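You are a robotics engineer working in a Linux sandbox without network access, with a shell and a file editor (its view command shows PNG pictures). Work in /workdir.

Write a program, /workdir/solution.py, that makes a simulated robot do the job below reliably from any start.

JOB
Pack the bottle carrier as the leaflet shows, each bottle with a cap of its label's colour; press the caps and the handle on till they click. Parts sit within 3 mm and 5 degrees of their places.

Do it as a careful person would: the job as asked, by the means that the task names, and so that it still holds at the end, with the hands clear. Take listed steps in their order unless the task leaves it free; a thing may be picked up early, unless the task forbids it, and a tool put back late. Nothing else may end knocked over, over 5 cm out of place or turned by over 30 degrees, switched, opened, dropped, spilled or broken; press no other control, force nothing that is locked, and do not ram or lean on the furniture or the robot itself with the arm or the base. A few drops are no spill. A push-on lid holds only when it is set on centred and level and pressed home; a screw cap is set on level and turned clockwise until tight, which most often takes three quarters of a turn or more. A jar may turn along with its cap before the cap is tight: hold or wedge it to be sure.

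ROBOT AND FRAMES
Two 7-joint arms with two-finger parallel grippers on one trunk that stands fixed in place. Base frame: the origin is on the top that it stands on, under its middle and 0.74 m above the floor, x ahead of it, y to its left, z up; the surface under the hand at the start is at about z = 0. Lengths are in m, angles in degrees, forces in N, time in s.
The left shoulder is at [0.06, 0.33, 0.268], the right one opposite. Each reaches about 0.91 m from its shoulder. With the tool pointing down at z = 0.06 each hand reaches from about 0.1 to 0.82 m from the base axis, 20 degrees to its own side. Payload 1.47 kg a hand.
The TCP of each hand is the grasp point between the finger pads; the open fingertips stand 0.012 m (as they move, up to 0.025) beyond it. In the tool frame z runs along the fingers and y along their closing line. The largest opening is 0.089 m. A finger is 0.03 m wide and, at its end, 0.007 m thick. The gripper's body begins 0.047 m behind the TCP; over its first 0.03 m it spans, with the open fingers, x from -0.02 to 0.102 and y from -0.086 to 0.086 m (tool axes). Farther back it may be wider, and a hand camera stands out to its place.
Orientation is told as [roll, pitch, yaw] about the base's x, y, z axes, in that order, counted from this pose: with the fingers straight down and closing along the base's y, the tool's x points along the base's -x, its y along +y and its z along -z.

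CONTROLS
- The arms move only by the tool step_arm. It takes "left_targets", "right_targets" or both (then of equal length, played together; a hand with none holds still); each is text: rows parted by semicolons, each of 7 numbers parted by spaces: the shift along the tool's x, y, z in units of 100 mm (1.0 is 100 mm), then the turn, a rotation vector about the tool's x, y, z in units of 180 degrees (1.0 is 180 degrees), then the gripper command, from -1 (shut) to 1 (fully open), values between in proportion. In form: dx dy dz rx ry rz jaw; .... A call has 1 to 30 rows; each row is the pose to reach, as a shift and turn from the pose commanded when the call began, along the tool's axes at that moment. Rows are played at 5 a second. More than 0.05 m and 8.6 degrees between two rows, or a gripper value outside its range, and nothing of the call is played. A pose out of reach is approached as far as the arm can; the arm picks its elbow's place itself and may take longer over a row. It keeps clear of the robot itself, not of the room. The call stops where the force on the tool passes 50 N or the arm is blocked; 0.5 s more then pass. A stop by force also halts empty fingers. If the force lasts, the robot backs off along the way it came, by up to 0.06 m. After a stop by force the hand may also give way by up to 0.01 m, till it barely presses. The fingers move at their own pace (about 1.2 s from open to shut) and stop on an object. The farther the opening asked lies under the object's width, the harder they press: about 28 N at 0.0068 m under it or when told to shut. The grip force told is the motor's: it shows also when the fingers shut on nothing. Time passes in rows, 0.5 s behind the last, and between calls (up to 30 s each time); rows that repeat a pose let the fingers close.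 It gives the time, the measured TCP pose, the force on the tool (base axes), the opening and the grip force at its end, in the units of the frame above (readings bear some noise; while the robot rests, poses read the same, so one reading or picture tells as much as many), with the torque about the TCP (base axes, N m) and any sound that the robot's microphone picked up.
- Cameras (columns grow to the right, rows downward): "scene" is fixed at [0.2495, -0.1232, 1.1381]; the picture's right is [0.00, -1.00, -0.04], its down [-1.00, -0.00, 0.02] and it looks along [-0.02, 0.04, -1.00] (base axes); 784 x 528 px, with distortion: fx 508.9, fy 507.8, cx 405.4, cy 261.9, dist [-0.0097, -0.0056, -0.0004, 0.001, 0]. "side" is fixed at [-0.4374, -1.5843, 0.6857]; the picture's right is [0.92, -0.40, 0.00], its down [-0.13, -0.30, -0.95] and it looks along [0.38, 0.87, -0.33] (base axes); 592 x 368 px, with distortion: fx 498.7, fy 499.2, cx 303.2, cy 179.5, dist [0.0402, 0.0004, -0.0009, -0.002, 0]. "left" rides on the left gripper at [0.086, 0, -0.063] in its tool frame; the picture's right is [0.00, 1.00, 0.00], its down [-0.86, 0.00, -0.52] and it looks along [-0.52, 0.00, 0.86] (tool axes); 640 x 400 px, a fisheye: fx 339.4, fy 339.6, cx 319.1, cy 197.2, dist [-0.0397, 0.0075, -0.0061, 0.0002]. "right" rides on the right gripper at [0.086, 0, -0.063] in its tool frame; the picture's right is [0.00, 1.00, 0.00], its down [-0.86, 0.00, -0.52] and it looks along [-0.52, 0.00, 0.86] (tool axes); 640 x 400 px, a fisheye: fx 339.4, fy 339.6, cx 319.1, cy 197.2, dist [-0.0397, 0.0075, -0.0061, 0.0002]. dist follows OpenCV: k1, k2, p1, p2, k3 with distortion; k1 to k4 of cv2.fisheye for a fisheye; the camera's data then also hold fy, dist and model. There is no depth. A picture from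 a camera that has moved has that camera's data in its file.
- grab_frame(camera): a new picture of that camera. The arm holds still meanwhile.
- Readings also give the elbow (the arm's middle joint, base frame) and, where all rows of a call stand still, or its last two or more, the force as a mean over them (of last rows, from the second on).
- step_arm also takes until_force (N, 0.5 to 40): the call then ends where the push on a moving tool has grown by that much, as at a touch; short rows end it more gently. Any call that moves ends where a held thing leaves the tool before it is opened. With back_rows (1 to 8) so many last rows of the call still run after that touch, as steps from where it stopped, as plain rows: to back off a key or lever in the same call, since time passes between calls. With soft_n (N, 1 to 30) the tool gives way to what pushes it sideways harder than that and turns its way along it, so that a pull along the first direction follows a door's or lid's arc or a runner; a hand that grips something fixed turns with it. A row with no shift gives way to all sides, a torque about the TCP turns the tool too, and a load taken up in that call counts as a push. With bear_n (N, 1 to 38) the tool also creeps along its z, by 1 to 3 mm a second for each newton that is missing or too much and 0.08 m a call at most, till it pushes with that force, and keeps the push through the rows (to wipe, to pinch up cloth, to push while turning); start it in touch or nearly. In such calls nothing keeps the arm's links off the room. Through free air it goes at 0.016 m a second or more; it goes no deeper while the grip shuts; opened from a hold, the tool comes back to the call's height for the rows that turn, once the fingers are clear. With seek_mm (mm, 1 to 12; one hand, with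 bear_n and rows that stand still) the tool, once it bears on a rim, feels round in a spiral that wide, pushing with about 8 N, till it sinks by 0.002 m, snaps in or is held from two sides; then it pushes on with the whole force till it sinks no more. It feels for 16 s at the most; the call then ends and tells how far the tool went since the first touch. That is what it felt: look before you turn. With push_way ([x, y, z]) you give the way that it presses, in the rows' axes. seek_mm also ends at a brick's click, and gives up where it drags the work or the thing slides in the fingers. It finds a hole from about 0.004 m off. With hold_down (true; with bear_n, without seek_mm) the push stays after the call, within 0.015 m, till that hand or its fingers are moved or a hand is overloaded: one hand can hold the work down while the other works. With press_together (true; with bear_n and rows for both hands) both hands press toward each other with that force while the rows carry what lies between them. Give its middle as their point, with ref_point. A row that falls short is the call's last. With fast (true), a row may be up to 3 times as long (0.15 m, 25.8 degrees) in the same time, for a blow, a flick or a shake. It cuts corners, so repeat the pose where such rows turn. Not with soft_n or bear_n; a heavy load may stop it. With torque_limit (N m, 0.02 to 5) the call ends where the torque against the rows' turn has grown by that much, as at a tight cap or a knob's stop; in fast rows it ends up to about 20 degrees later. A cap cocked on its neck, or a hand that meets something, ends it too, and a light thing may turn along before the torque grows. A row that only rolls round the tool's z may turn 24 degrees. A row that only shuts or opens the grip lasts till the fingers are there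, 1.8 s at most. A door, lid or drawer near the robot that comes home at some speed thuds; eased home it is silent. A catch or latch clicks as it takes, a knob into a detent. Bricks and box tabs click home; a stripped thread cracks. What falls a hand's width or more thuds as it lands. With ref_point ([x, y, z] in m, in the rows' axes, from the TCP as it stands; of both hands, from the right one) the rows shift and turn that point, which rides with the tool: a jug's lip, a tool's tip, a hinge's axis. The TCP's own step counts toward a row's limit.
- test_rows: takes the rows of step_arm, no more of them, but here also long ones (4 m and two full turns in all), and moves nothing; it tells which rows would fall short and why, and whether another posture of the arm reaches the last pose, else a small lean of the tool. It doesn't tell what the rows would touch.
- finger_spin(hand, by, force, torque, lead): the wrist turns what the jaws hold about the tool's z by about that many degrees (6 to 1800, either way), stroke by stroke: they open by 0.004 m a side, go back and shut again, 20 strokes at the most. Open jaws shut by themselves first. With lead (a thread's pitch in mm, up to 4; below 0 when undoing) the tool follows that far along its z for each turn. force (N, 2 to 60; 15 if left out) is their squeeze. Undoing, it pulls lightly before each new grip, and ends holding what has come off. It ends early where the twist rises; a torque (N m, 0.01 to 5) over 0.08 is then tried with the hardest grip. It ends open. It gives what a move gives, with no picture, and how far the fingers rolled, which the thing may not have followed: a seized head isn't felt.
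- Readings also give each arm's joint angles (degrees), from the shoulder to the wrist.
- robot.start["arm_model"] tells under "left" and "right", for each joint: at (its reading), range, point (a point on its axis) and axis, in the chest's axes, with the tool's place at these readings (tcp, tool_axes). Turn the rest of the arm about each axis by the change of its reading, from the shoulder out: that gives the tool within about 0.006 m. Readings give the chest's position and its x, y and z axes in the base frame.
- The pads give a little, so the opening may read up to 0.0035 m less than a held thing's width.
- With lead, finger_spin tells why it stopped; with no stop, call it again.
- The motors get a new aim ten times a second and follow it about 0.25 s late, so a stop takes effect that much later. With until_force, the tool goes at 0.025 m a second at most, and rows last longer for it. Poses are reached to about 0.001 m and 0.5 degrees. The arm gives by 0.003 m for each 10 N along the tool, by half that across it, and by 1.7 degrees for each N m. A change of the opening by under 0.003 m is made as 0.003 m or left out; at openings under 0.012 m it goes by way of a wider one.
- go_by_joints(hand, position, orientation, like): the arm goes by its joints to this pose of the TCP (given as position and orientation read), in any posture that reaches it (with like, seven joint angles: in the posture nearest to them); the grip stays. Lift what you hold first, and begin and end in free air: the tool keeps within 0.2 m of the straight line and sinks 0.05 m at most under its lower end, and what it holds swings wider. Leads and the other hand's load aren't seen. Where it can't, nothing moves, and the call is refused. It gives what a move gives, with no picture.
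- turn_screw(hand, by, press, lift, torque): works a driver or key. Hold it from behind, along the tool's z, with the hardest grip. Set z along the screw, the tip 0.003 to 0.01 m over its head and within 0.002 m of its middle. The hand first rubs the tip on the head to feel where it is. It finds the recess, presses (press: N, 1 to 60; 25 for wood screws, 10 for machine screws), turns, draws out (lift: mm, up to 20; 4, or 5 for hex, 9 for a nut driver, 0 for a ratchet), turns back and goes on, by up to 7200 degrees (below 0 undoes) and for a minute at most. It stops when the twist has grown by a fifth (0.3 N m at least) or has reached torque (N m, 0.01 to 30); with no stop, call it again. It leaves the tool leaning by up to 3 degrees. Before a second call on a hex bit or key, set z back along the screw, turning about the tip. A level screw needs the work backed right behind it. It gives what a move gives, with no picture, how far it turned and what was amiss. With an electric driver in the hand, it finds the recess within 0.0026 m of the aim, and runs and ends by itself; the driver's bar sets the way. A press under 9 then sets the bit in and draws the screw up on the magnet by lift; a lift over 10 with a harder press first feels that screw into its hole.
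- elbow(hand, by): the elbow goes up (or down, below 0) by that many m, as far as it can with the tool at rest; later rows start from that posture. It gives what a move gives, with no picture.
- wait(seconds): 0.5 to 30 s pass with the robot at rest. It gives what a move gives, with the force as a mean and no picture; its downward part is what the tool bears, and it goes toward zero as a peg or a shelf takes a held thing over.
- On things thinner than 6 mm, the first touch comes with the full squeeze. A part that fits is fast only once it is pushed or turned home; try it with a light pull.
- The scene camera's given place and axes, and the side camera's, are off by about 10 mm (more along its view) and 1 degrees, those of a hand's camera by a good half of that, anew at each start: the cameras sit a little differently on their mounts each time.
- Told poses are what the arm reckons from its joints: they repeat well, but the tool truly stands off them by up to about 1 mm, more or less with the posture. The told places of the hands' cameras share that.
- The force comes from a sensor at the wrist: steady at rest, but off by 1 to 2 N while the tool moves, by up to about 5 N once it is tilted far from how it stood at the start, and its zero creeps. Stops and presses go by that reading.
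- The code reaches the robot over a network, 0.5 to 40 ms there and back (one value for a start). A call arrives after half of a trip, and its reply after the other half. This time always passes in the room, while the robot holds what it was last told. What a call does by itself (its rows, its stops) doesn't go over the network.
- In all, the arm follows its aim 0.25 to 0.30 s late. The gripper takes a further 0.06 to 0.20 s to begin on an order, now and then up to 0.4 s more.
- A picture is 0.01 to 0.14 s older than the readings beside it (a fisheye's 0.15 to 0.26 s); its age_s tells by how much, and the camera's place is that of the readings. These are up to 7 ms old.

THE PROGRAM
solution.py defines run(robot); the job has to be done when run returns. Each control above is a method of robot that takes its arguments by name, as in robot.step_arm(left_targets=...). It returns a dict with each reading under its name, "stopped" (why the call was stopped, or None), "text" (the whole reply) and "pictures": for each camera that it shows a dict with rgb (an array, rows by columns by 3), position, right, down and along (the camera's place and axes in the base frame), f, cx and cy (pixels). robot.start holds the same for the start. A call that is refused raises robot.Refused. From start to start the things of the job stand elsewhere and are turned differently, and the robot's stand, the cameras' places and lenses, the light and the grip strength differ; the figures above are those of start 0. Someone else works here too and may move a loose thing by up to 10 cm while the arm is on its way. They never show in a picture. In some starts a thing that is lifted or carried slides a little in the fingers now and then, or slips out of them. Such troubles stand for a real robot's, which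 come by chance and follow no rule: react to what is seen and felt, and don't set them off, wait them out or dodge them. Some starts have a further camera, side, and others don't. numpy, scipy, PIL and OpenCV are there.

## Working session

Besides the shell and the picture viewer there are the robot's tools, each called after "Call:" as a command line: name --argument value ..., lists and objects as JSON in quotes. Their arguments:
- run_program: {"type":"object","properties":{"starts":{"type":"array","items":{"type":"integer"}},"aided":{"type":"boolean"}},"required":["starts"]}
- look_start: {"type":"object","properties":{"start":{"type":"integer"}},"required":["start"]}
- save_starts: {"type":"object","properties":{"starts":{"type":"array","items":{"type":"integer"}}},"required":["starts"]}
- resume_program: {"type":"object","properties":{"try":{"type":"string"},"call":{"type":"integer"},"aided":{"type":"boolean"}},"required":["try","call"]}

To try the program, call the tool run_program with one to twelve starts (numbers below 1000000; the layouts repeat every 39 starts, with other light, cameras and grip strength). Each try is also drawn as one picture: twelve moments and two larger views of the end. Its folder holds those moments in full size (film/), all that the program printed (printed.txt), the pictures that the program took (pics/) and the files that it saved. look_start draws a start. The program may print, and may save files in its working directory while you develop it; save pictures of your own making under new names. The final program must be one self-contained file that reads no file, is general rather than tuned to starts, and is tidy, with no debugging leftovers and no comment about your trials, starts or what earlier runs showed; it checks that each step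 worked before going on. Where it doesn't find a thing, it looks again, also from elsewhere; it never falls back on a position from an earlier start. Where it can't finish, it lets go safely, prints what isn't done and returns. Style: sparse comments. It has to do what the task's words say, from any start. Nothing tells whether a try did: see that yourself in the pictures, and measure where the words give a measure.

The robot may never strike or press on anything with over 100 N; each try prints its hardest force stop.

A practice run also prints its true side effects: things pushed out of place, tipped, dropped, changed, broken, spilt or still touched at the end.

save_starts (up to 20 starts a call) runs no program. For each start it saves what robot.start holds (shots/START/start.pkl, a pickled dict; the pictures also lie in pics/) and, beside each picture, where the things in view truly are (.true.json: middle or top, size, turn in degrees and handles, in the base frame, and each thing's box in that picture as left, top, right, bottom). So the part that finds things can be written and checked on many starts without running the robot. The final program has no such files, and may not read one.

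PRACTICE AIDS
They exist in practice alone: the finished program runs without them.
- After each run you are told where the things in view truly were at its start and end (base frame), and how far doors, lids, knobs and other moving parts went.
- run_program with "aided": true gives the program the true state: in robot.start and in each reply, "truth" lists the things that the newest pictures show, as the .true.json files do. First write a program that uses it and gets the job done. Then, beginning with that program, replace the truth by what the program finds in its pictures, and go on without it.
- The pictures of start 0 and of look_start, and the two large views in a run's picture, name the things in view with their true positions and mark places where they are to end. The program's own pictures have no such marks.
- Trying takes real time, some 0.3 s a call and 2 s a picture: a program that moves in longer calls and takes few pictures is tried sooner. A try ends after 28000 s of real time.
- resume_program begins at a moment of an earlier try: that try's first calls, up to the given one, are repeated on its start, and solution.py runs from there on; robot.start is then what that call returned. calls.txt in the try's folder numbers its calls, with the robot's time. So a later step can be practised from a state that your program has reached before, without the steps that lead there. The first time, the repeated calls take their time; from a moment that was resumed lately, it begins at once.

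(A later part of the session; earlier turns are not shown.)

```bash
cd /workdir; cat src/k_job.py
```

```text
# ---------------------------------------------------------------- the job

ENTRY = {"long": RIM - FLOOR, "short": RIM - FLOOR, "bottle": RIM - FLOOR, "cap": 0.125 - CAP_SEAT,
         "handle": PEG - HANDLE_SEAT}  # how far above its seat a part first meets the carrier
NEAR_TRIES = 0.001 * np.array([(-1.2, 0), (-2.2, 0), (-1.7, 0.8), (-1.7, -0.8), (-4, 0), (-6, 0), (-8.5, 0)])
FAR_TRIES = 0.001 * np.array([(1.3, 0), (1.3, 1), (1.3, -1), (2.6, 0), (4, 0), (5.4, 0), (6.8, 0), (8.2, 0)])
SPIRAL = np.r_[[0 * EZ], 0.001 * circle(4), 0.002 * circle(8)]


def steps_for(order):
    """Each part with its seat in the carrier's frame, in the leaflet's order."""
    cells = [(colour, shift(CELL_X * (i - 1), y, FLOOR)) for i, colour in enumerate(order) for y in both(CELL_Y)]
    return ([Thing("long", T=shift(z=FLOOR))] + [Thing("short", T=planar(x, 0, 90, FLOOR)) for x in both(CELL_Y)]
            + [Thing("bottle", colour, T) for colour, T in cells]
            + [Thing("cap", colour, T @ shift(z=CAP_SEAT)) for colour, T in cells]
            + [Thing("handle", T=shift(z=HANDLE_SEAT))])


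class Stuck(Exception):
    """The job cannot go on."""


class Job(Hands):
    unsure = None  # the arm that has yet to press the last part home
    fallen = None  # a part that has yet to be found again, where it left the fingers

    def lookouts(self, arm, room, T):
        """Poses near T from which the hand's camera has the carrier in view past the load, the best first."""
        carrier, ahead = self.world.one("carrier"), np.cross(EZ, T[:3, 1])

        def worth(P):
            shot = arm.preview(P)
            others = self.world.around(shot, arm.load, carrier)
            seen = min(sight_of(shot, carrier, others)[0], len(outline_of(shot, carrier, others)[0]) / 400, 0.6)
            clear = np.isfinite(room.strain(P)) and room.free([P], arm.gap, arm.load) > 0.015
            if arm.load.kind in HALF:
                behind = 9 * end_line(shot, arm.load, np.linspace(-0.012, 0.012, 9))
                seen -= 0.25 * in_the_way(shot, self.world.around(shot)[1:], behind).any()
            return seen * clear - apart(P, T)[0]

        aside = {"handle": both(0.075), "long": both(0.075), "short": (0, *both(0.1))}.get(arm.load.kind, [0])
        offsets = itertools.product((0, -0.04, -0.08, -0.12, 0.04), aside, (0, 0.04))
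        return sorted((shift(*(x * ahead + y * T[:3, 1] + z * EZ)) @ T for x, y, z in offsets), key=worth, reverse=True)

    def go_to_seat(self, arm, step):
        """Brings the part close over its seat; gives the seat as the hand's camera measures it there."""
        world, kind = self.world, step.kind
        for _ in range(4):
            carrier = self.need("carrier")[0]
            room, before = world.room(arm.hand), carrier.T
            for _, way in itertools.islice(self.ways_to_seat(room, kind, before @ step.T, inv(arm.load.T)), 6):
                if path := self.plan(arm, room, self.lookouts(arm, room, way[0])[0], way):
                    break
            else:
                raise Trouble(f"the {step} cannot be brought to its seat")
            arm.travel(path, room)
            local = min(copies(kind, step.T), key=lambda F: apart(before @ F, way[1] @ arm.load.T)[1])
            shot = arm.look()
            self.check_load(arm, shot)
            if not world.follow(shot, carrier, arm.load):
                world.forget(carrier)
            elif apart(carrier.T, before)[0] < 0.012:
                break
        else:
            raise Trouble("the carrier was not found where it was looked for")
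        over = shift(z=ENTRY[kind] + (0.014 if kind in ("bottle", "handle") else 0.022)) @ carrier.T @ local @ inv(arm.load.T)
        corks = [self.cork_in(arm, shot, carrier.T, local)] if kind == "cap" else []
        arm.move(pose((*over[:2, 3], arm.aim[2, 3]), over[:3, :3]))
        arm.way = way
        arm.lower(over)
        shot = arm.look()
        self.check_load(arm, shot)
        C = measure(shot, carrier, world.around(shot, arm.load, carrier), 0.0012, 0.4)
        carrier.place.T = planar(*C[:2, 3], yaw_of(C))
        if kind == "cap":
            local = next((F for F in [self.cork_in(arm, shot, C, local), *corks] if F is not None), None)
            if local is None:
                raise Trouble(f"the top of the {step.colour} bottle is not to be seen")
        return C @ local

    @staticmethod
    def cork_in(arm, shot, C, local):
        """A cap's seat in the frame of the carrier at C, as the cork of its bottle shows it; None if it does not."""
        bottle = Thing("bottle", T=C @ local @ shift(z=-CAP_SEAT), parts=shape("bottle")[-1:])
        try:
            return inv(C) @ measure(shot, bottle, [fingers_in(shot), arm.load], 0.0015, 0) @ shift(z=CAP_SEAT)
        except Trouble:
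            return None

    def height(self, arm, seat, point=(0, 0, 0)):
        """How far a point of the load is above the level of its seat."""
        return apply(inv(seat) @ arm.pose @ arm.load.T, point)[2]

    def aim_load(self, arm, L, point):
        """Brings the load to the pose L, till that point of it is as near sideways as the arm gets."""
        T = L @ inv(arm.load.T)
        for _ in range(3):
            arm.line(T)
            miss = apply(inv(L) @ arm.pose @ arm.load.T, point) - point
            if abs(miss[1]) < 0.0003:
                break
            T = shift(*L[:3, 1] * -miss[1]) @ T

    def gauge_on_rim(self, arm, seat):
        """Rests each end of a divider on the rim beside its groove, which shows how it hangs in the fingers.

        Tells whether it hung level enough for that to be sure."""
        kind, lows = arm.load.kind, []
        rim, held, span = seat @ shift(0, 0.02 if kind == "long" else 0.006, ENTRY[kind]), inv(arm.load.T), HALF[kind] - 0.009
        up = self.height(arm, rim)
        arm.line(rim @ shift(z=up) @ held)
        for end in (-1, 1):
            arm.line(rim @ shift(end * 0.009, 0, up) @ held)
            free = arm.wrench  # dev
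            if not arm.land(rim @ shift(end * 0.009, 0, -0.014) @ held, 2, 0.002, (rim @ held)[2, 3] + 0.001):
                raise Trouble(f"the {arm.load} did not meet the rim")
            self.note("rim", end * 0.001, arm, seat, end * span * EX, free)  # dev
            lows.append(self.height(arm, rim, end * span * EX))
            up = self.height(arm, rim) + 0.007
            arm.line(rim @ shift(end * 0.009, 0, up) @ held)
        arm.line(rim @ shift(z=up) @ held)
        pads = pads_on(arm.load)
        slope = (lows[1] - lows[0]) / (2 * span)
        sunk = np.mean(lows) + slope * pads[0, 3]
        arm.load.place.T = arm.load.T @ pads @ shift(z=-sunk) @ turn(EY, np.degrees(slope)) @ inv(pads)
        arm.load.place.T = by_end(arm.load, arm.sighting)
        return abs(slope) < 0.05

    def slot_in(self, arm, seat):
        """Sets one corner of a divider in its groove, then the other, and lowers it."""
        if not any(self.gauge_on_rim(arm, seat) for _ in range(3)):
            raise Trouble(f"the {arm.load} does not hang level")
        kind, held = arm.load.kind, inv(arm.load.T)
        near, rim = HALF[kind] * EX, ENTRY[kind]
        tilt = np.degrees(0.0035 / HALF[kind])

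        def corner_at(x, y, z, pitch, yaw=0.0):
            return seat @ shift(HALF[kind] + x, y, rim + z) @ turn(EZ, yaw) @ turn(EY, pitch) @ shift(-HALF[kind])

        def sinks(depth):
            free = arm.wrench
            arm.line(shift(z=-depth) @ arm.aim)
            self.note("peck", depth, arm, seat, near * (1 if depth < 0.0062 else -1), free)  # dev
            met = (arm.wrench - free)[2] > 1.8 or (arm.wrench - free)[3:] @ seat[:3, 1] > 0.16
            if met:
                arm.line(shift(z=depth) @ arm.aim)
            return not met

        for x, centre in NEAR_TRIES:
            self.aim_load(arm, corner_at(x, centre, 0.002, tilt), near)
            if sinks(0.006):
                break
        else:
            raise Trouble(f"the {arm.load} did not find its groove")
        y = apply(inv(seat) @ arm.pose @ arm.load.T, near)[1]
        held = shift(y=(arm.aim - arm.pose)[:3, 3] @ seat[:3, 1]) @ held  # the arm stands a little off its aim
        for misses, (x, side) in enumerate(FAR_TRIES + (x, centre)):
            yaw = np.degrees((y - side) / 2 / HALF[kind])
            arm.line(corner_at(x, y, -0.004, tilt, yaw) @ held)
            if sinks(0.0065):
                break
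        else:
            raise Trouble(f"the {arm.load} did not find its second groove")
        free = arm.wrench
        arm.line(corner_at(x - 0.0004, y, -0.009, 0, yaw) @ held)
        self.note("level", 0, arm, seat, -near, free)  # dev
        if misses and (arm.wrench - free)[3:] @ seat[:3, 1] > 0.17:
            raise Trouble(f"the {arm.load} turned in the fingers")
        low = corner_at(x - 0.0004, y, LET_GO[kind] - rim, 0, yaw) @ held
        for wide in (0.0012, 0.0018, 0.0025, 0.0025):
            touched = arm.feel(low, 4, 0.003)
            self.note("down", wide, arm, seat, 0 * EX)  # dev
            if not touched or arm.pose[2, 3] < low[2, 3] + 0.004:
                return
            pressed = pose((*low[:2, 3], arm.pose[2, 3] - 0.004), low[:3, :3])
            arm.play([shift(*wide * d) @ pressed for d in circle(10)] + [pressed])
            self.note("wig", wide, arm, seat, 0 * EX)  # dev
        raise Trouble(f"the {arm.load} sticks")

    def push_in(self, arm, seat, tries):
        """Feels for the opening, and lowers the part till it rests within reach of its seat."""
        kind, held = arm.load.kind, inv(arm.load.T)
        arm.line(shift(z=ENTRY[kind] + 0.003) @ seat @ held)
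        miss = (arm.pose @ arm.load.T - seat)[:3, 3] * (1, 1, 0)
        for offset in SPIRAL[:tries]:
            here = shift(*offset - miss) @ seat
            arm.line(shift(z=ENTRY[kind] + 0.003) @ here @ held)
            free = arm.wrench  # dev
            if not arm.feel(shift(z=ENTRY[kind] - 0.007) @ here @ held, 3.5, 0.0015):
                arm.feel(shift(z=-0.003) @ here @ held, 5, 0.004)
            self.note("push", offset[0], arm, seat, 0 * EX, free)  # dev
            if self.height(arm, seat) < min(ENTRY[kind] / 2, 0.012):
                return
            arm.line(pose((*arm.aim[:2, 3], (shift(z=ENTRY[kind] + 0.003) @ here @ held)[2, 3]), arm.aim[:3, :3]))
        raise Trouble(f"the {arm.load} did not go in")

    def press(self, arm, point, force):
        """Presses on a point of the carrier's frame with the fingertips; gives how far above it they stopped."""
        world = self.world
        at, room = apply(world.one("carrier").T, point), world.room(arm.hand)
        arm.opening, ways = 0.0, []
        for yaw, pitch in itertools.product(range(0, 360, 15), (0, -15, 15, 30)):
            T = planar(*at[:2], yaw, at[2] + 0.006) @ FLIP @ turn(EY, pitch) @ shift(-0.013 * np.sign(-pitch), 0, -tip(0))
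            ways.append(way_down(T, OVER - at[2] + 0.01))
        turns = [abs(bearing(arm.hand, way[0])[3] - arm.bearing[3]) / 200 for way in ways]
        for _, way in itertools.islice(room.visits(ways, 0.0, turns), 20):
            if path := self.plan(arm, room, way[0], way[1:]):
                break
        else:
            raise Trouble("the fingertips cannot get there")
        arm.travel(path, room)
        arm.grip(0)
        arm.way = way
        arm.feel(way[1], force, 0.01) or arm.feel(shift(z=-0.012 - 0.0007 * force) @ way[1], force, 0.0015)
        height = arm.pose[2, 3] - way[1][2, 3] + 0.006
        arm.back_out()
        return height

    def press_home(self, arm, step):
        """Presses on a part in its seat till it is home, as its height or its click tells."""
        kind, snaps = step.kind, arm.snaps
        top = apply(step.T, ({"long": 0.012, "short": 0.025}.get(kind, 0), 0, HEIGHT[kind]))
        for force in (38, 40, 40) if kind in ("cap", "handle") else (8, 15, 25):
            height = self.press(arm, top, force)
            self.note("height", height, arm)  # dev
            if arm.snaps > snaps or -0.001 < height < (0.0032 if kind == "cap" else 0.005):
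                return True
            if height < 0:
                return False
        raise Stuck(f"the {step} stays {1000 * height:.0f} mm too high")

    def pack(self, step, attempt):
        kind = step.kind
        arm = next((arm for arm in self.arms.values() if arm.load), None) or self.fetch(step)
        seat = self.go_to_seat(arm, step)
        snaps = arm.snaps
        if kind in HALF:
            self.slot_in(arm, seat)
        else:
            self.push_in(arm, seat, 13 if attempt else 5)
        if kind in ("cap", "handle") and arm.snaps == snaps:
            arm.feel(shift(z=-0.014) @ arm.aim, 17, 0.001)
        self.check_grip(arm)
        self.unsure = None if kind == "bottle" or (kind == "cap" and arm.snaps > snaps) else arm
        self.world.packed.append(step)
        self.let_go(arm)

    def recover(self, step):
        """After a mishap: backs the hands out, and notes a part that has left the fingers."""
        for arm in self.arms.values():
            if arm.load:
                arm.grip(0)
            if arm.load and not arm.holds(arm.load.width):
                self.fallen, arm.load = arm.load.at(arm.pose @ arm.load.T), None
                print(f"The {self.fallen} fell")
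                seats = [carrier.T @ step.T for carrier in self.world.all("carrier") if str(self.fallen) == str(step)]
                if any(np.linalg.norm((self.fallen.T - seat)[:2, 3]) < 0.012 for seat in seats):
                    self.world.packed.append(step)
                    self.unsure = arm
                else:
                    self.world.leave(self.fallen)
            arm.back_out()

    def try_step(self, step, attempt):
        """Carries a step on from wherever it stands."""
        world = self.world
        if attempt:
            self.recover(step)
        for arm in self.arms.values():
            if arm.load and (arm.load.was or str(arm.load) != str(step) or attempt % 3 == 0):
                arm.failures += 1.5
                self.set_down(arm)
        if step not in world.packed:
            if self.fallen:
                part, self.fallen = self.fallen, None
                self.view(part.T[:3, 3] * (1, 1, 0), 0.4)
                self.search(part.kind, part.colour, world.due[part.kind, part.colour])
            self.pack(step, attempt)
        if self.unsure and not self.press_home(self.unsure, step):
            world.packed.remove(step)
            world.leave(step)
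            self.fallen = step.at(world.one("carrier").T @ step.T)
            raise Trouble("it is not in its seat")
        self.unsure = self.fallen = None

    def persist(self, name, action):
        """Repeats an action, which is told the number of the attempt, till it goes through."""
        for attempt in range(9):
            try:
                return action(attempt)
            except Trouble as trouble:
                print(f"{name}: {trouble}")
                if isinstance(trouble, Blocked):
                    self.world.wall = self.world.wall @ shift(y=-0.015)
        raise Stuck(f"the {name} failed too often")

    def stand_clear(self):
        """Sets down whatever is still held, failing a free spot right where it is, and takes both arms aside."""
        for action, arm in itertools.product((Arm.back_out, self.set_down, self.lay_down, self.park), self.arms.values()):
            try:
                if arm.load or action in (Arm.back_out, self.park):
                    action(arm)
            except Trouble as trouble:
                print(trouble)

    def work(self):
        steps = steps_for(COLOURS)
        try:
            self.persist("look round", lambda _: self.prepare())
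            steps = steps_for(self.order or COLOURS)
            del steps[:len(self.world.packed)]  # dev
            while steps:
                self.persist(steps[0], functools.partial(self.try_step, steps[0]))
                steps.pop(0)
        except Stuck as reason:
            print(f"Stopped: {reason}")
        self.stand_clear()
        print("Not done: " + ", ".join(map(str, steps)) if steps else "The carrier is packed.")


def run(robot):
    Job(robot).work()
```

```bash
cd /workdir; cat src/j_hands.py; cat src/f_reach.py
```

```text
# ---------------------------------------------------------------- picking parts up and setting them down

CAP_SEAT, HANDLE_SEAT = 0.1024, 0.1677
SLIDES = ((0, 0, 0), (0, -0.005, 0), (0, -0.01, 0), (0.004, 0, 0), (-0.004, 0, 0), (-0.008, 0, 0), (0.004, -0.005, 0),
          (0, 0, 4), (0, 0, -4), (0, 0, 9), (0, 0, -9))  # ahead, up and swing of a part in the fingers
LET_GO = {"long": 0.036, "short": 0.005}  # how far above its seat a divider is released


class BoxedIn(Trouble):
    """No hand has room to take a part."""


def measure(shot, thing, others, side, degrees):
    """The place of a thing in a close picture, which has to show it about where it is expected."""
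    trial = thing.at(thing.T)
    share, length = fit([(shot, trial, others)], [resting(trial, side, degrees, 0.0006, 0.05)], (10, 5, 2.5))[0]
    if share < 0.25 or length < 15:
        raise Trouble(f"the {thing} is not where it was")
    return trial.T


def pads_on(load):
    """Where the fingers press on their load, in its frame: y along their closing line, z up as it was picked."""
    R = rests_of(load.kind)[load.was].T[:3, :3].T
    return pose(apply(inv(load.T), (0, 0, tip(load.width) - 0.01)), R)


class Hands(Survey):
    def ways_to_seat(self, room, kind, seat, G):
        low = shift(z=LET_GO.get(kind, 0)) @ seat
        ways = [way_down(F @ G, OVER - low[2, 3]) for F in copies(kind, low)]
        return room.visits(ways, GRIP[kind].width + 0.008 * (kind not in HALF))

    def choose_hold(self, things, step, direct):
        """Yields an arm, a part, a hold and the way to it; if direct, such that the part can go to its seat."""
        kind, seat, ways = step.kind, self.world.one("carrier").T @ step.T, {}
        room, holds = functools.cache(self.world.room), {t: list(holds_for(kind, t.tipped)) for t in things}

        @functools.cache
        def putting(hand, i):
            G = list(holds_for(kind, 0))[i].G
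            return next(self.ways_to_seat(room(hand), kind, seat, G), (np.inf,))[0]

        def taking(option):
            hand, thing, i = option
            onward, hold = putting(hand, i) if direct else 0, holds[thing][i]
            if not np.isfinite(onward):
                return np.inf
            found = room(hand, thing).visits([way_to_take(thing.at(F), hold.approach) for F in copies(kind, thing.T)], hold.width + OPEN)
            cost, first = next(found, (np.inf, None))
            ways[option] = itertools.chain([first], (way for _, way in itertools.islice(found, 1)))
            return cost + onward

        options = [(hold.cost + 0.3 * arm.parked + arm.failures, (arm.hand, thing, i)) for arm in self.arms.values()
                   for thing in things if not (direct and thing.tipped) for i, hold in enumerate(holds[thing])]
        for _, (hand, thing, i) in cheapest(options, taking):
            for way in ways[hand, thing, i]:
                yield self.arms[hand], thing, holds[thing][i], way, direct

    def go_over(self, step, aside):
        """Brings a hand over a part for this step; gives the arm, the part, the hold and whether it is direct."""
        world = self.world
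        for _ in range(5):
            self.need("carrier")
            things = [t for t in self.need(step.kind, step.colour) if not aside or apart(t.T, step.T)[0] < 0.03]
            choices = (itertools.islice(self.choose_hold(things, step, direct), 12) for direct in (True, False)[aside:])
            for arm, thing, hold, way, direct in itertools.chain.from_iterable(choices):
                room, arm.opening = world.room(arm.hand), hold.width + OPEN
                if path := self.plan(arm, room, way[0], way[1:]):
                    break
            else:
                for thing in things:
                    self.checked = []
                    self.view(thing.middle, 0.35)
                    if thing not in self.checked:
                        world.forget(thing)
                raise BoxedIn(f"no hand can take the {step}")
            before, loose, self.checked = thing.at(way[1] @ inv(hold.approach)), list(world.things), []
            in_view = not thing.tipped and sight_of(arm.preview(way[0]), thing, [])[0] > 0.97
            if not in_view:
                self.view(thing.middle, 0.3, [arm.hand])
                if not (path := self.plan(arm, room, way[0], way[1:])):
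                    continue
            arm.travel(path, room)
            if in_view:
                self.look(arm)
            source = thing if thing in loose else world.source_of(thing)
            if source not in self.checked:
                world.forget(source)
                continue
            poses = [F for t in world.supply(step.kind, step.colour) for F in copies(step.kind, t.T)]
            near = [F for F in poses if apart(F, before.T)[0] < 0.02 and apart(F, before.T)[1] < 20]
            if near:
                thing = thing.at(min(near, key=lambda F: apart(F, before.T)[1]))
                way = way_to_take(thing, hold.approach)
                if next(world.room(arm.hand, thing).visits([way], arm.opening), None):
                    arm.way = way
                    return arm, thing, hold, direct
        raise Trouble(f"the {step} was not found where it was looked for")

    def take(self, step, aside=False):
        """Lifts a part for this step, or that very part to set it aside; gives the arm and whether it suits the seat."""
        world, kind = self.world, step.kind
        arm, thing, hold, direct = self.go_over(step, aside)
        back = unit(arm.way[0][:3, 3] - arm.way[1][:3, 3])
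        arm.move(arm.way[0])
        arm.lower(shift(*0.04 * back) @ arm.way[1])
        T = thing.T
        if not thing.tipped:
            shot = arm.look()
            others = world.beside(thing) + [fingers_in(shot)]
            T = measure(shot, thing, others, 0.003, 0 if thing.colour else 2)
            if kind in HALF:
                T = by_end(thing.at(T), sight_end(shot, thing.at(T), others))
        there = T @ hold.approach
        arm.move(shift(*0.025 * back) @ there)
        if thing.tipped and kind != "bottle" and arm.land(shift(z=-0.001) @ there, 3, 0.005, there[2, 3] + 0.003):
            arm.line(shift(z=0.0005) @ arm.pose)
        else:
            arm.lower(there)
        arm.grip(0)
        if not arm.holds(hold.width):
            arm.grip(hold.width + OPEN)
            world.forget(world.source_of(thing))
            raise Trouble(f"the fingers did not close on the {step}")
        held = from_vec(to_vec(inv(arm.pose) @ there) * (1, 0, 1, 0, 1, 0)) @ inv(hold.G)
        arm.load, arm.sighting = Thing(kind, step.colour, held, hand=arm.hand), None
        arm.load.width, arm.load.was = hold.width, thing.tipped
        world.lift(thing)
        arm.back_out()
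        self.check_grip(arm)
        return arm, direct

    @staticmethod
    def check_grip(arm):
        if not arm.holds(arm.load.width):
            raise Trouble(f"the {arm.load} left the fingers")

    def check_load(self, arm, shot):
        """Measures how the part lies in the fingers, where it may have slid down or swung."""
        self.check_grip(arm)
        load, tried = arm.load, []
        if load.kind in HALF and load.was < 2:
            if not load.was and (sighting := sight_end(shot, load, self.world.around(shot))) is not None:
                self.note("end", apply(inv(load.T), by_end(load, sighting)[:3, 3])[0], arm)  # dev
                arm.sighting, load.place.T = sighting, by_end(load, sighting)
            return
        loose = 0.05 if load.kind == "cap" else 1  # a cap is too small to show its distance, and too light to swing
        pads = pads_on(load)
        for x, z, swing in SLIDES:
            trial = load.at(load.T)
            trial.place.expect((0.003 * loose, 0.0004, 0.003, 0.3, 2 * loose, 0.1), pads)
            trial.place.T = load.T @ pads @ shift(x * loose, 0, z) @ turn(EY, swing * loose) @ inv(pads)
            share, _ = fit([(shot, trial, self.world.around(shot))], [trial.place], (8, 4, 2.5))[0]
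            tried.append((share - 2 * apart(trial.T, load.T)[0], trial))
        share, best = max(tried, key=lambda t: t[0])
        if share > 0.3:
            arm.load = best
        return share  # dev

    def let_go(self, arm, wider=0.008):
        arm.grip(arm.load.width + wider)
        arm.load = None
        arm.back_out()

    def free_spots(self, room, size):
        """Yields (cost, spot) for places on the table with room for a part of that size."""
        spots = np.array(list(itertools.product(np.arange(0.15, 0.7, 0.035), np.arange(-0.7, 0.71, 0.035), [0])))
        on_top = table_in(self.overview)
        spots = spots[np.all([on_top(spots + d) for d in 0.12 * circle(8)], 0)]
        cloud = room.cloud[::5] * (1, 1, 0)
        space = np.array([spacing(cloud, spot) for spot in spots]) - size / 2
        costs = 4 * ramp(space, 0.1, 0.02) + 2 * np.linalg.norm(spots - (0.45, 0, 0), axis=1)
        return [(costs[i], spots[i]) for i in np.argsort(costs) if space[i] > 0.02][:40]

    def set_down(self, arm):
        """Sets the load on a free spot; one that had fallen a quarter turn nearer to standing, if the hand can."""
        world, load, room = self.world, arm.load, self.world.room(arm.hand)

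        def onward(way):
            part = load.at(way[1] @ load.T)
            holds = list(holds_for(part.kind, part.tipped))[:20]
            ways = [way_to_take(part, hold.approach) for hold in holds]
            return next(room.visits(ways, holds[0].width + OPEN, [hold.cost for hold in holds]), (9,))[0]

        for tipped in sorted({max(load.was - 1, 0), load.was}):
            rest = rests_of(load.kind)[tipped].T
            spots = self.free_spots(room, np.ptp(load.cloud, axis=0).max())
            ways = [way_down(planar(x, y, yaw) @ rest @ inv(load.T), OVER) for _, (x, y, _) in spots for yaw in range(0, 360, 30)]
            visits = room.visits(ways, load.width + OPEN, [cost for cost, _ in spots for _ in range(12)])
            for _, way in itertools.islice(cheapest(itertools.islice(visits, 60), onward), 10):
                if path := self.plan(arm, room, way[0], way[1:]):
                    arm.travel(path, room)
                    self.check_load(arm, arm.look())
                    spot, arm.way = way[1] @ load.T, way
                    low = spot @ inv(arm.load.T)
                    for height, step in ((0.012, 0.04), (-0.004, 0.002)):
                        if arm.land(shift(z=height) @ low, 3, step, low[2, 3] + 0.002):
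                            break
                    self.check_grip(arm)
                    world.leave(load, spot)
                    return self.let_go(arm, OPEN)
        raise Trouble(f"there is no place to set the {load} down")

    def lay_down(self, arm):
        """Lowers the load onto whatever is under it, and lets go."""
        arm.way = arm.aim, shift(z=0.015 - arm.aim[2, 3]) @ arm.aim
        if arm.holds(arm.load.width):
            arm.land(arm.way[1], 3, 0.04, 0)
        self.let_go(arm, OPEN)

    def make_room(self, step):
        """Sets aside the loose part that stands closest to a part for this step."""
        wanted = [apply(t.T, t.cloud[::7]) for t in self.need(step.kind, step.colour)]
        loose = [t for t in self.world.things if t.kind in GRIP and (t.kind, t.colour) != (step.kind, step.colour)]
        gaps = [(min(spacing(apply(t.T, t.cloud[::7]), cloud) for cloud in wanted), t) for t in loose]
        for _, thing in cheapest([(gap, t) for gap, t in gaps if gap < 0.12], lambda t: 0):
            with contextlib.suppress(BoxedIn):
                return self.set_down(self.take(thing, True)[0])

    def fetch(self, step):
        """Gives the arm that holds this step's part, ready for its seat; stands it up or moves it first if need be."""
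        refusals = 0
        for _ in range(8):
            try:
                arm, direct = self.take(step)
            except BoxedIn:
                refusals += 1
                if refusals > 2:
                    raise
                if refusals == 2:
                    self.make_room(step)
                continue
            if direct:
                return arm
            self.set_down(arm)
        raise Trouble(f"the {step} could not be taken in a way that suits its seat")


# ---------------------------------------------------------------- room for the arms

FLIP = turn(EX, 180)
SHOULDER = {"left": np.array([0.06, 0.33, 0.268]), "right": np.array([0.06, -0.33, 0.268])}
OVER = 0.2  # what is carried passes this high
APART = 0.17  # between the middles of the two arms
PITCHES = (0, -10, 10, -20, 20, -30, 30, 40, 50)
OPEN = 0.015  # how much wider than a part the fingers stand
Grip = collections.namedtuple("Grip", "along low width")  # low: how far down a part the fingertips go
GRIP = {"long": Grip([0.039], 0.038, 0.005), "short": Grip([0.025], 0.04, 0.005), "bottle": Grip([0], 0.1045, 0.019),
        "cap": Grip([0], 0.008, 0.024), "handle": Grip([0.028, 0.06, -0.06], 0.003, 0.024)}
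# The tool's pose in the frame of the part: G when it is held, and approach before the fingers close and turn it into line.
Hold = collections.namedtuple("Hold", "cost G width approach")


def fixtures(hand):
    """The robot's mast and the feet of its arms, as that hand meets them."""
    found = [Thing("mast", parts=[Rod(0.053, (0, 0.08), None), Box((-0.12, 0.072), both(0.031), (0.08, 0.1), None)]),
             Thing("pole", T=shift(z=0.1) @ turn(EY, -22), parts=[Rod(0.02, (0, 0.6), None)])]
    for side, p in SHOULDER.items():
        foot = [Rod(0.065, (0, 0.015), None), Rod(0.05, (0, 0.17), None), Box((-0.1, 0), both(0.03), (0, 0.05), None),
                Rod(0.055 if side == hand else 0.11, (0.17, 0.33), None)]
        found.append(Thing("foot", T=shift(*p[:2]), parts=foot))
    return found


@functools.lru_cache
def hand_shape(gap):
    """The room that a hand takes, with its way back along the tool."""
    end, half = tip(gap) + 0.0024, gap / 2
    spans = [(both(0.015), (s * half, s * (half + wide)), end - back)
             for s in (-1, 1) for wide, back in ((0.007, 0), (0.0135, 0.012))]
    spans += [(both(0.012), both(half + 0.025), end - 0.036), (both(0.008), both(half + 0.05), end - 0.046),
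              (both(0.025), both(0.05), -0.044), (both(0.038), both(0.05), -0.075),
              ((-0.057, 0), both(0.017), -0.078), ((0.069, 0.108), both(0.018), -0.046),
              ((0, 0.1), both(0.018), -0.07), (both(0.045), both(0.05), -0.14)]
    return [Box(x, y, (z, -0.3), None) for x, y, z in spans]


def holds_for(kind, tipped):
    """The ways to hold a part as it rests; a fallen one so that the hand can tip it back."""
    if not tipped:
        grip = GRIP[kind]
        for (rank, along), pitch in itertools.product(enumerate(grip.along), PITCHES):
            a = np.radians(pitch)
            up = grip.low + 0.008 * np.cos(a) + (0.008 if kind == "bottle" else 0.015) * abs(np.sin(a))
            G = shift(along, 0, up) @ FLIP @ turn(EY, pitch) @ shift(z=0.008 - tip(grip.width))
            yield Hold(abs(pitch) / 20 + 1.5 * rank, G, grip.width, G)
            if kind == "cap" and abs(pitch) < 35:
                high = shift(z=0.007) @ G
                for roll in both(20):
                    yield Hold(abs(pitch) / 20 + 2, high, grip.width, shift(z=0.021) @ turn(EX, roll) @ shift(z=-0.021) @ high)
        return
    rest = rests_of(kind)[tipped]
    foot = apply(rest.T, Thing(kind).cloud)[:, 0].min()
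    for lean, side in itertools.product((30, 45, 60, 15, 0), (1, -1)):
        a = np.radians(lean)
        ends = shift(foot + rest.low_next + 0.015 * np.cos(a), 0, rest.low + 0.015 * np.sin(a))
        tool = ends @ turn(EZ, 90 - 90 * side) @ FLIP @ turn(EY, -side * lean) @ shift(z=-tip(rest.width))
        upright = 90 - lean if side > 0 else lean - 90
        G = inv(rest.T) @ tool
        cost = lean / 60 + 3 * (not -35 < upright < 65)
        yield Hold(cost, G, rest.width, G)
        if kind in HALF and tipped == 2:
            other_end = inv(rest.T) @ turn(EZ, 180) @ tool
            yield Hold(cost, turn(EZ, 180) @ other_end, rest.width, other_end)


def copies(kind, T):
    """The poses in which a thing at T looks the same and has the same side up."""
    poses = [T @ turn(EZ, a) for a in range(0, 360, 15 if kind in ("bottle", "cap") else 180)]
    return [F for F in poses if F[2, :3] @ T[2, :3] > 0.99]


def bearing(hand, T):
    """A tool pose as radius, azimuth and height about the shoulder, the wrist's turn and the tool's pitch."""
    d = T[:2, 3] - SHOULDER[hand][:2]
    azimuth, yaw = np.degrees([np.arctan2(d[1], d[0]), np.arctan2(T[0, 1], -T[1, 1])])
    pitch = np.degrees(np.arctan2(T[2, 0], -T[2, 2]))
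    return np.array([np.hypot(*d), azimuth, T[2, 3], (yaw - azimuth + 180) % 360 - 180, pitch])


def at_bearing(hand, r, azimuth, z, wrist=0.0, pitch=0.0):
    return shift(*SHOULDER[hand][:2]) @ turn(EZ, azimuth) @ planar(r, 0, wrist, z) @ FLIP @ turn(EY, pitch)


def limbs(hand, T):
    """About where the wrist and the raised elbow are, from the shoulder."""
    behind = T[:3, 3] - 0.247 * T[:3, 2] - SHOULDER[hand]
    out = unit(behind * (1, 1, 0))
    wrist = behind - 0.076 * unit(out - T[:3, 2] * (out @ T[:3, 2]))
    d = np.linalg.norm(wrist)
    rise = np.arctan2(wrist[2], wrist @ out) + np.arccos(np.clip((d * d - 0.0346) / (0.5954 * d), -1, 1))
    return wrist, 0.298 * (np.cos(rise) * out + np.sin(rise) * EZ)


def bones(hand, T):
    """Points along an arm: five down to the wrist, then five on the hand."""
    wrist, elbow = limbs(hand, T)
    arm = SHOULDER[hand] + [elbow / 2, elbow, (2 * elbow + wrist) / 3, (elbow + 2 * wrist) / 3, wrist]
    return np.r_[arm, apply(T, [(0, 0, -0.24), (0, 0, -0.15), (0, 0, -0.06), (0, 0, 0.03), (0.1, 0, -0.06)])]


def spacing(A, B):
    return np.linalg.norm(A[:, None] - B, axis=-1).min()


def strain(hand, T):
    """How awkward a pose is for an arm: from 0, and infinite out of reach."""
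    r, azimuth, _, wrist, _ = bearing(hand, T)
    span = np.linalg.norm(limbs(hand, T)[0])
    if not 0.108 < span < 0.643 or abs(wrist) > 165 or abs(azimuth) > 135 or r < 0.095:
        return np.inf
    return (0.5 * (wrist / 120) ** 2 + 4 * ramp(abs(wrist), 125, 165) + 1.5 * ramp(span, 0.18, 0.108)
            + 1.5 * ramp(span, 0.59, 0.643) + ramp(abs(azimuth), 90, 135))


def cheapest(options, extra):
    """Yields (cost, option) from the cheapest on; extra gives a further cost that is slow to work out."""
    heap = [(cost, i, False, option) for i, (cost, option) in enumerate(options) if np.isfinite(cost)]
    heapq.heapify(heap)
    while heap:
        cost, i, whole, option = heapq.heappop(heap)
        if whole:
            yield cost, option
        elif np.isfinite(cost := cost + extra(option)):
            heapq.heappush(heap, (cost, i, True, option))


class Room:
    """What one arm has to keep clear of."""

    def __init__(self, hand, things, wall):
        self.hand, self.wall = hand, wall
        self.goods = np.concatenate([np.zeros((1, 3))] + [apply(t.T, t.cloud) for t in things])
        self.cloud = np.concatenate([self.goods] + [apply(t.T, t.cloud) for t in fixtures(hand)])

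    def free(self, poses, gap, load=None):
        """The least clearance of the hand and its load over these poses."""
        lo, hi = np.min(poses, 0)[:3, 3], np.max(poses, 0)[:3, 3]
        cloud = self.cloud[((self.cloud > lo - (0.22, 0.22, 0.16)) & (self.cloud < hi + (0.22, 0.22, 0.4))).all(1)]
        least, hand = 0.03, hand_shape(round(gap, 3))
        for T in poses:
            lowest = min(apply(T, box.mid)[2] - np.abs(T[2, :3]) @ box.half for box in hand)
            least = min(least, clearance(hand, T, cloud), lowest + 0.004)
            if load:
                least = min(least, clearance(load.parts, T @ load.T, cloud))
            if abs(T[2, 0]) > 0.7:
                forearm = bones(self.hand, T)[2:6]
                least = min(least, spacing(forearm, self.goods) - 0.07, forearm[:, 2].min() - 0.06)
        return least

    def off_wall(self, T):
        points = bones(self.hand, T)
        sideways = unit(np.cross(EZ, points[4] - SHOULDER[self.hand])) @ self.wall[:3, 1]
        thickness = 0.055 + abs(sideways) * np.r_[0.05, 0.085, 0.11, 0.11, 0.07, np.zeros(5)]
        return (-apply(inv(self.wall), points)[:, 1] - thickness).min()

    def strain(self, T):
        """Adds the nearness of the wall and of the other arm's shoulder."""
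        off_wall = self.off_wall(T)
        off_shoulder = spacing(bones(self.hand, T)[:, :2], SHOULDER[self.hand][:2] * (1, -1))
        if off_wall < -0.035 or off_shoulder < 0.16:
            return np.inf
        return strain(self.hand, T) + 4 * ramp(off_wall, 0.04, -0.035) + 4 * ramp(off_shoulder, 0.26, 0.18)

    def visits(self, ways, gap, costs=itertools.repeat(0)):
        """Yields (cost, way) for the straight ways (pose above, pose at the work) that the hand can go."""
        def risk(way):
            straight = np.allclose(unit(way[1][:3, 3] - way[0][:3, 3]), way[1][:3, 2], atol=0.02)
            room = self.free([blend(*way, s) for s in ((1,) if straight else (1, 0.85, 0.7, 0.5, 0.25, 0))], gap)
            return np.inf if room < 0.001 else 4 * ramp(room, 0.006, 0.001) + ramp(room, 0.02, 0.006)

        return cheapest([(cost + max(map(self.strain, way)), way) for way, cost in zip(ways, costs)], risk)


def way_down(T, lift):
    return shift(z=lift) @ T, T


def way_to_take(thing, G):
    """Straight down to a divider or a fallen part, else along the tool; from where the part is lifted clear."""
    T, lift = thing.T @ G, OVER - apply(thing.T, thing.cloud)[:, 2].min()
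    return way_down(T, lift) if thing.tipped or thing.kind in HALF else (T @ shift(z=lift / T[2, 2]), T)
```

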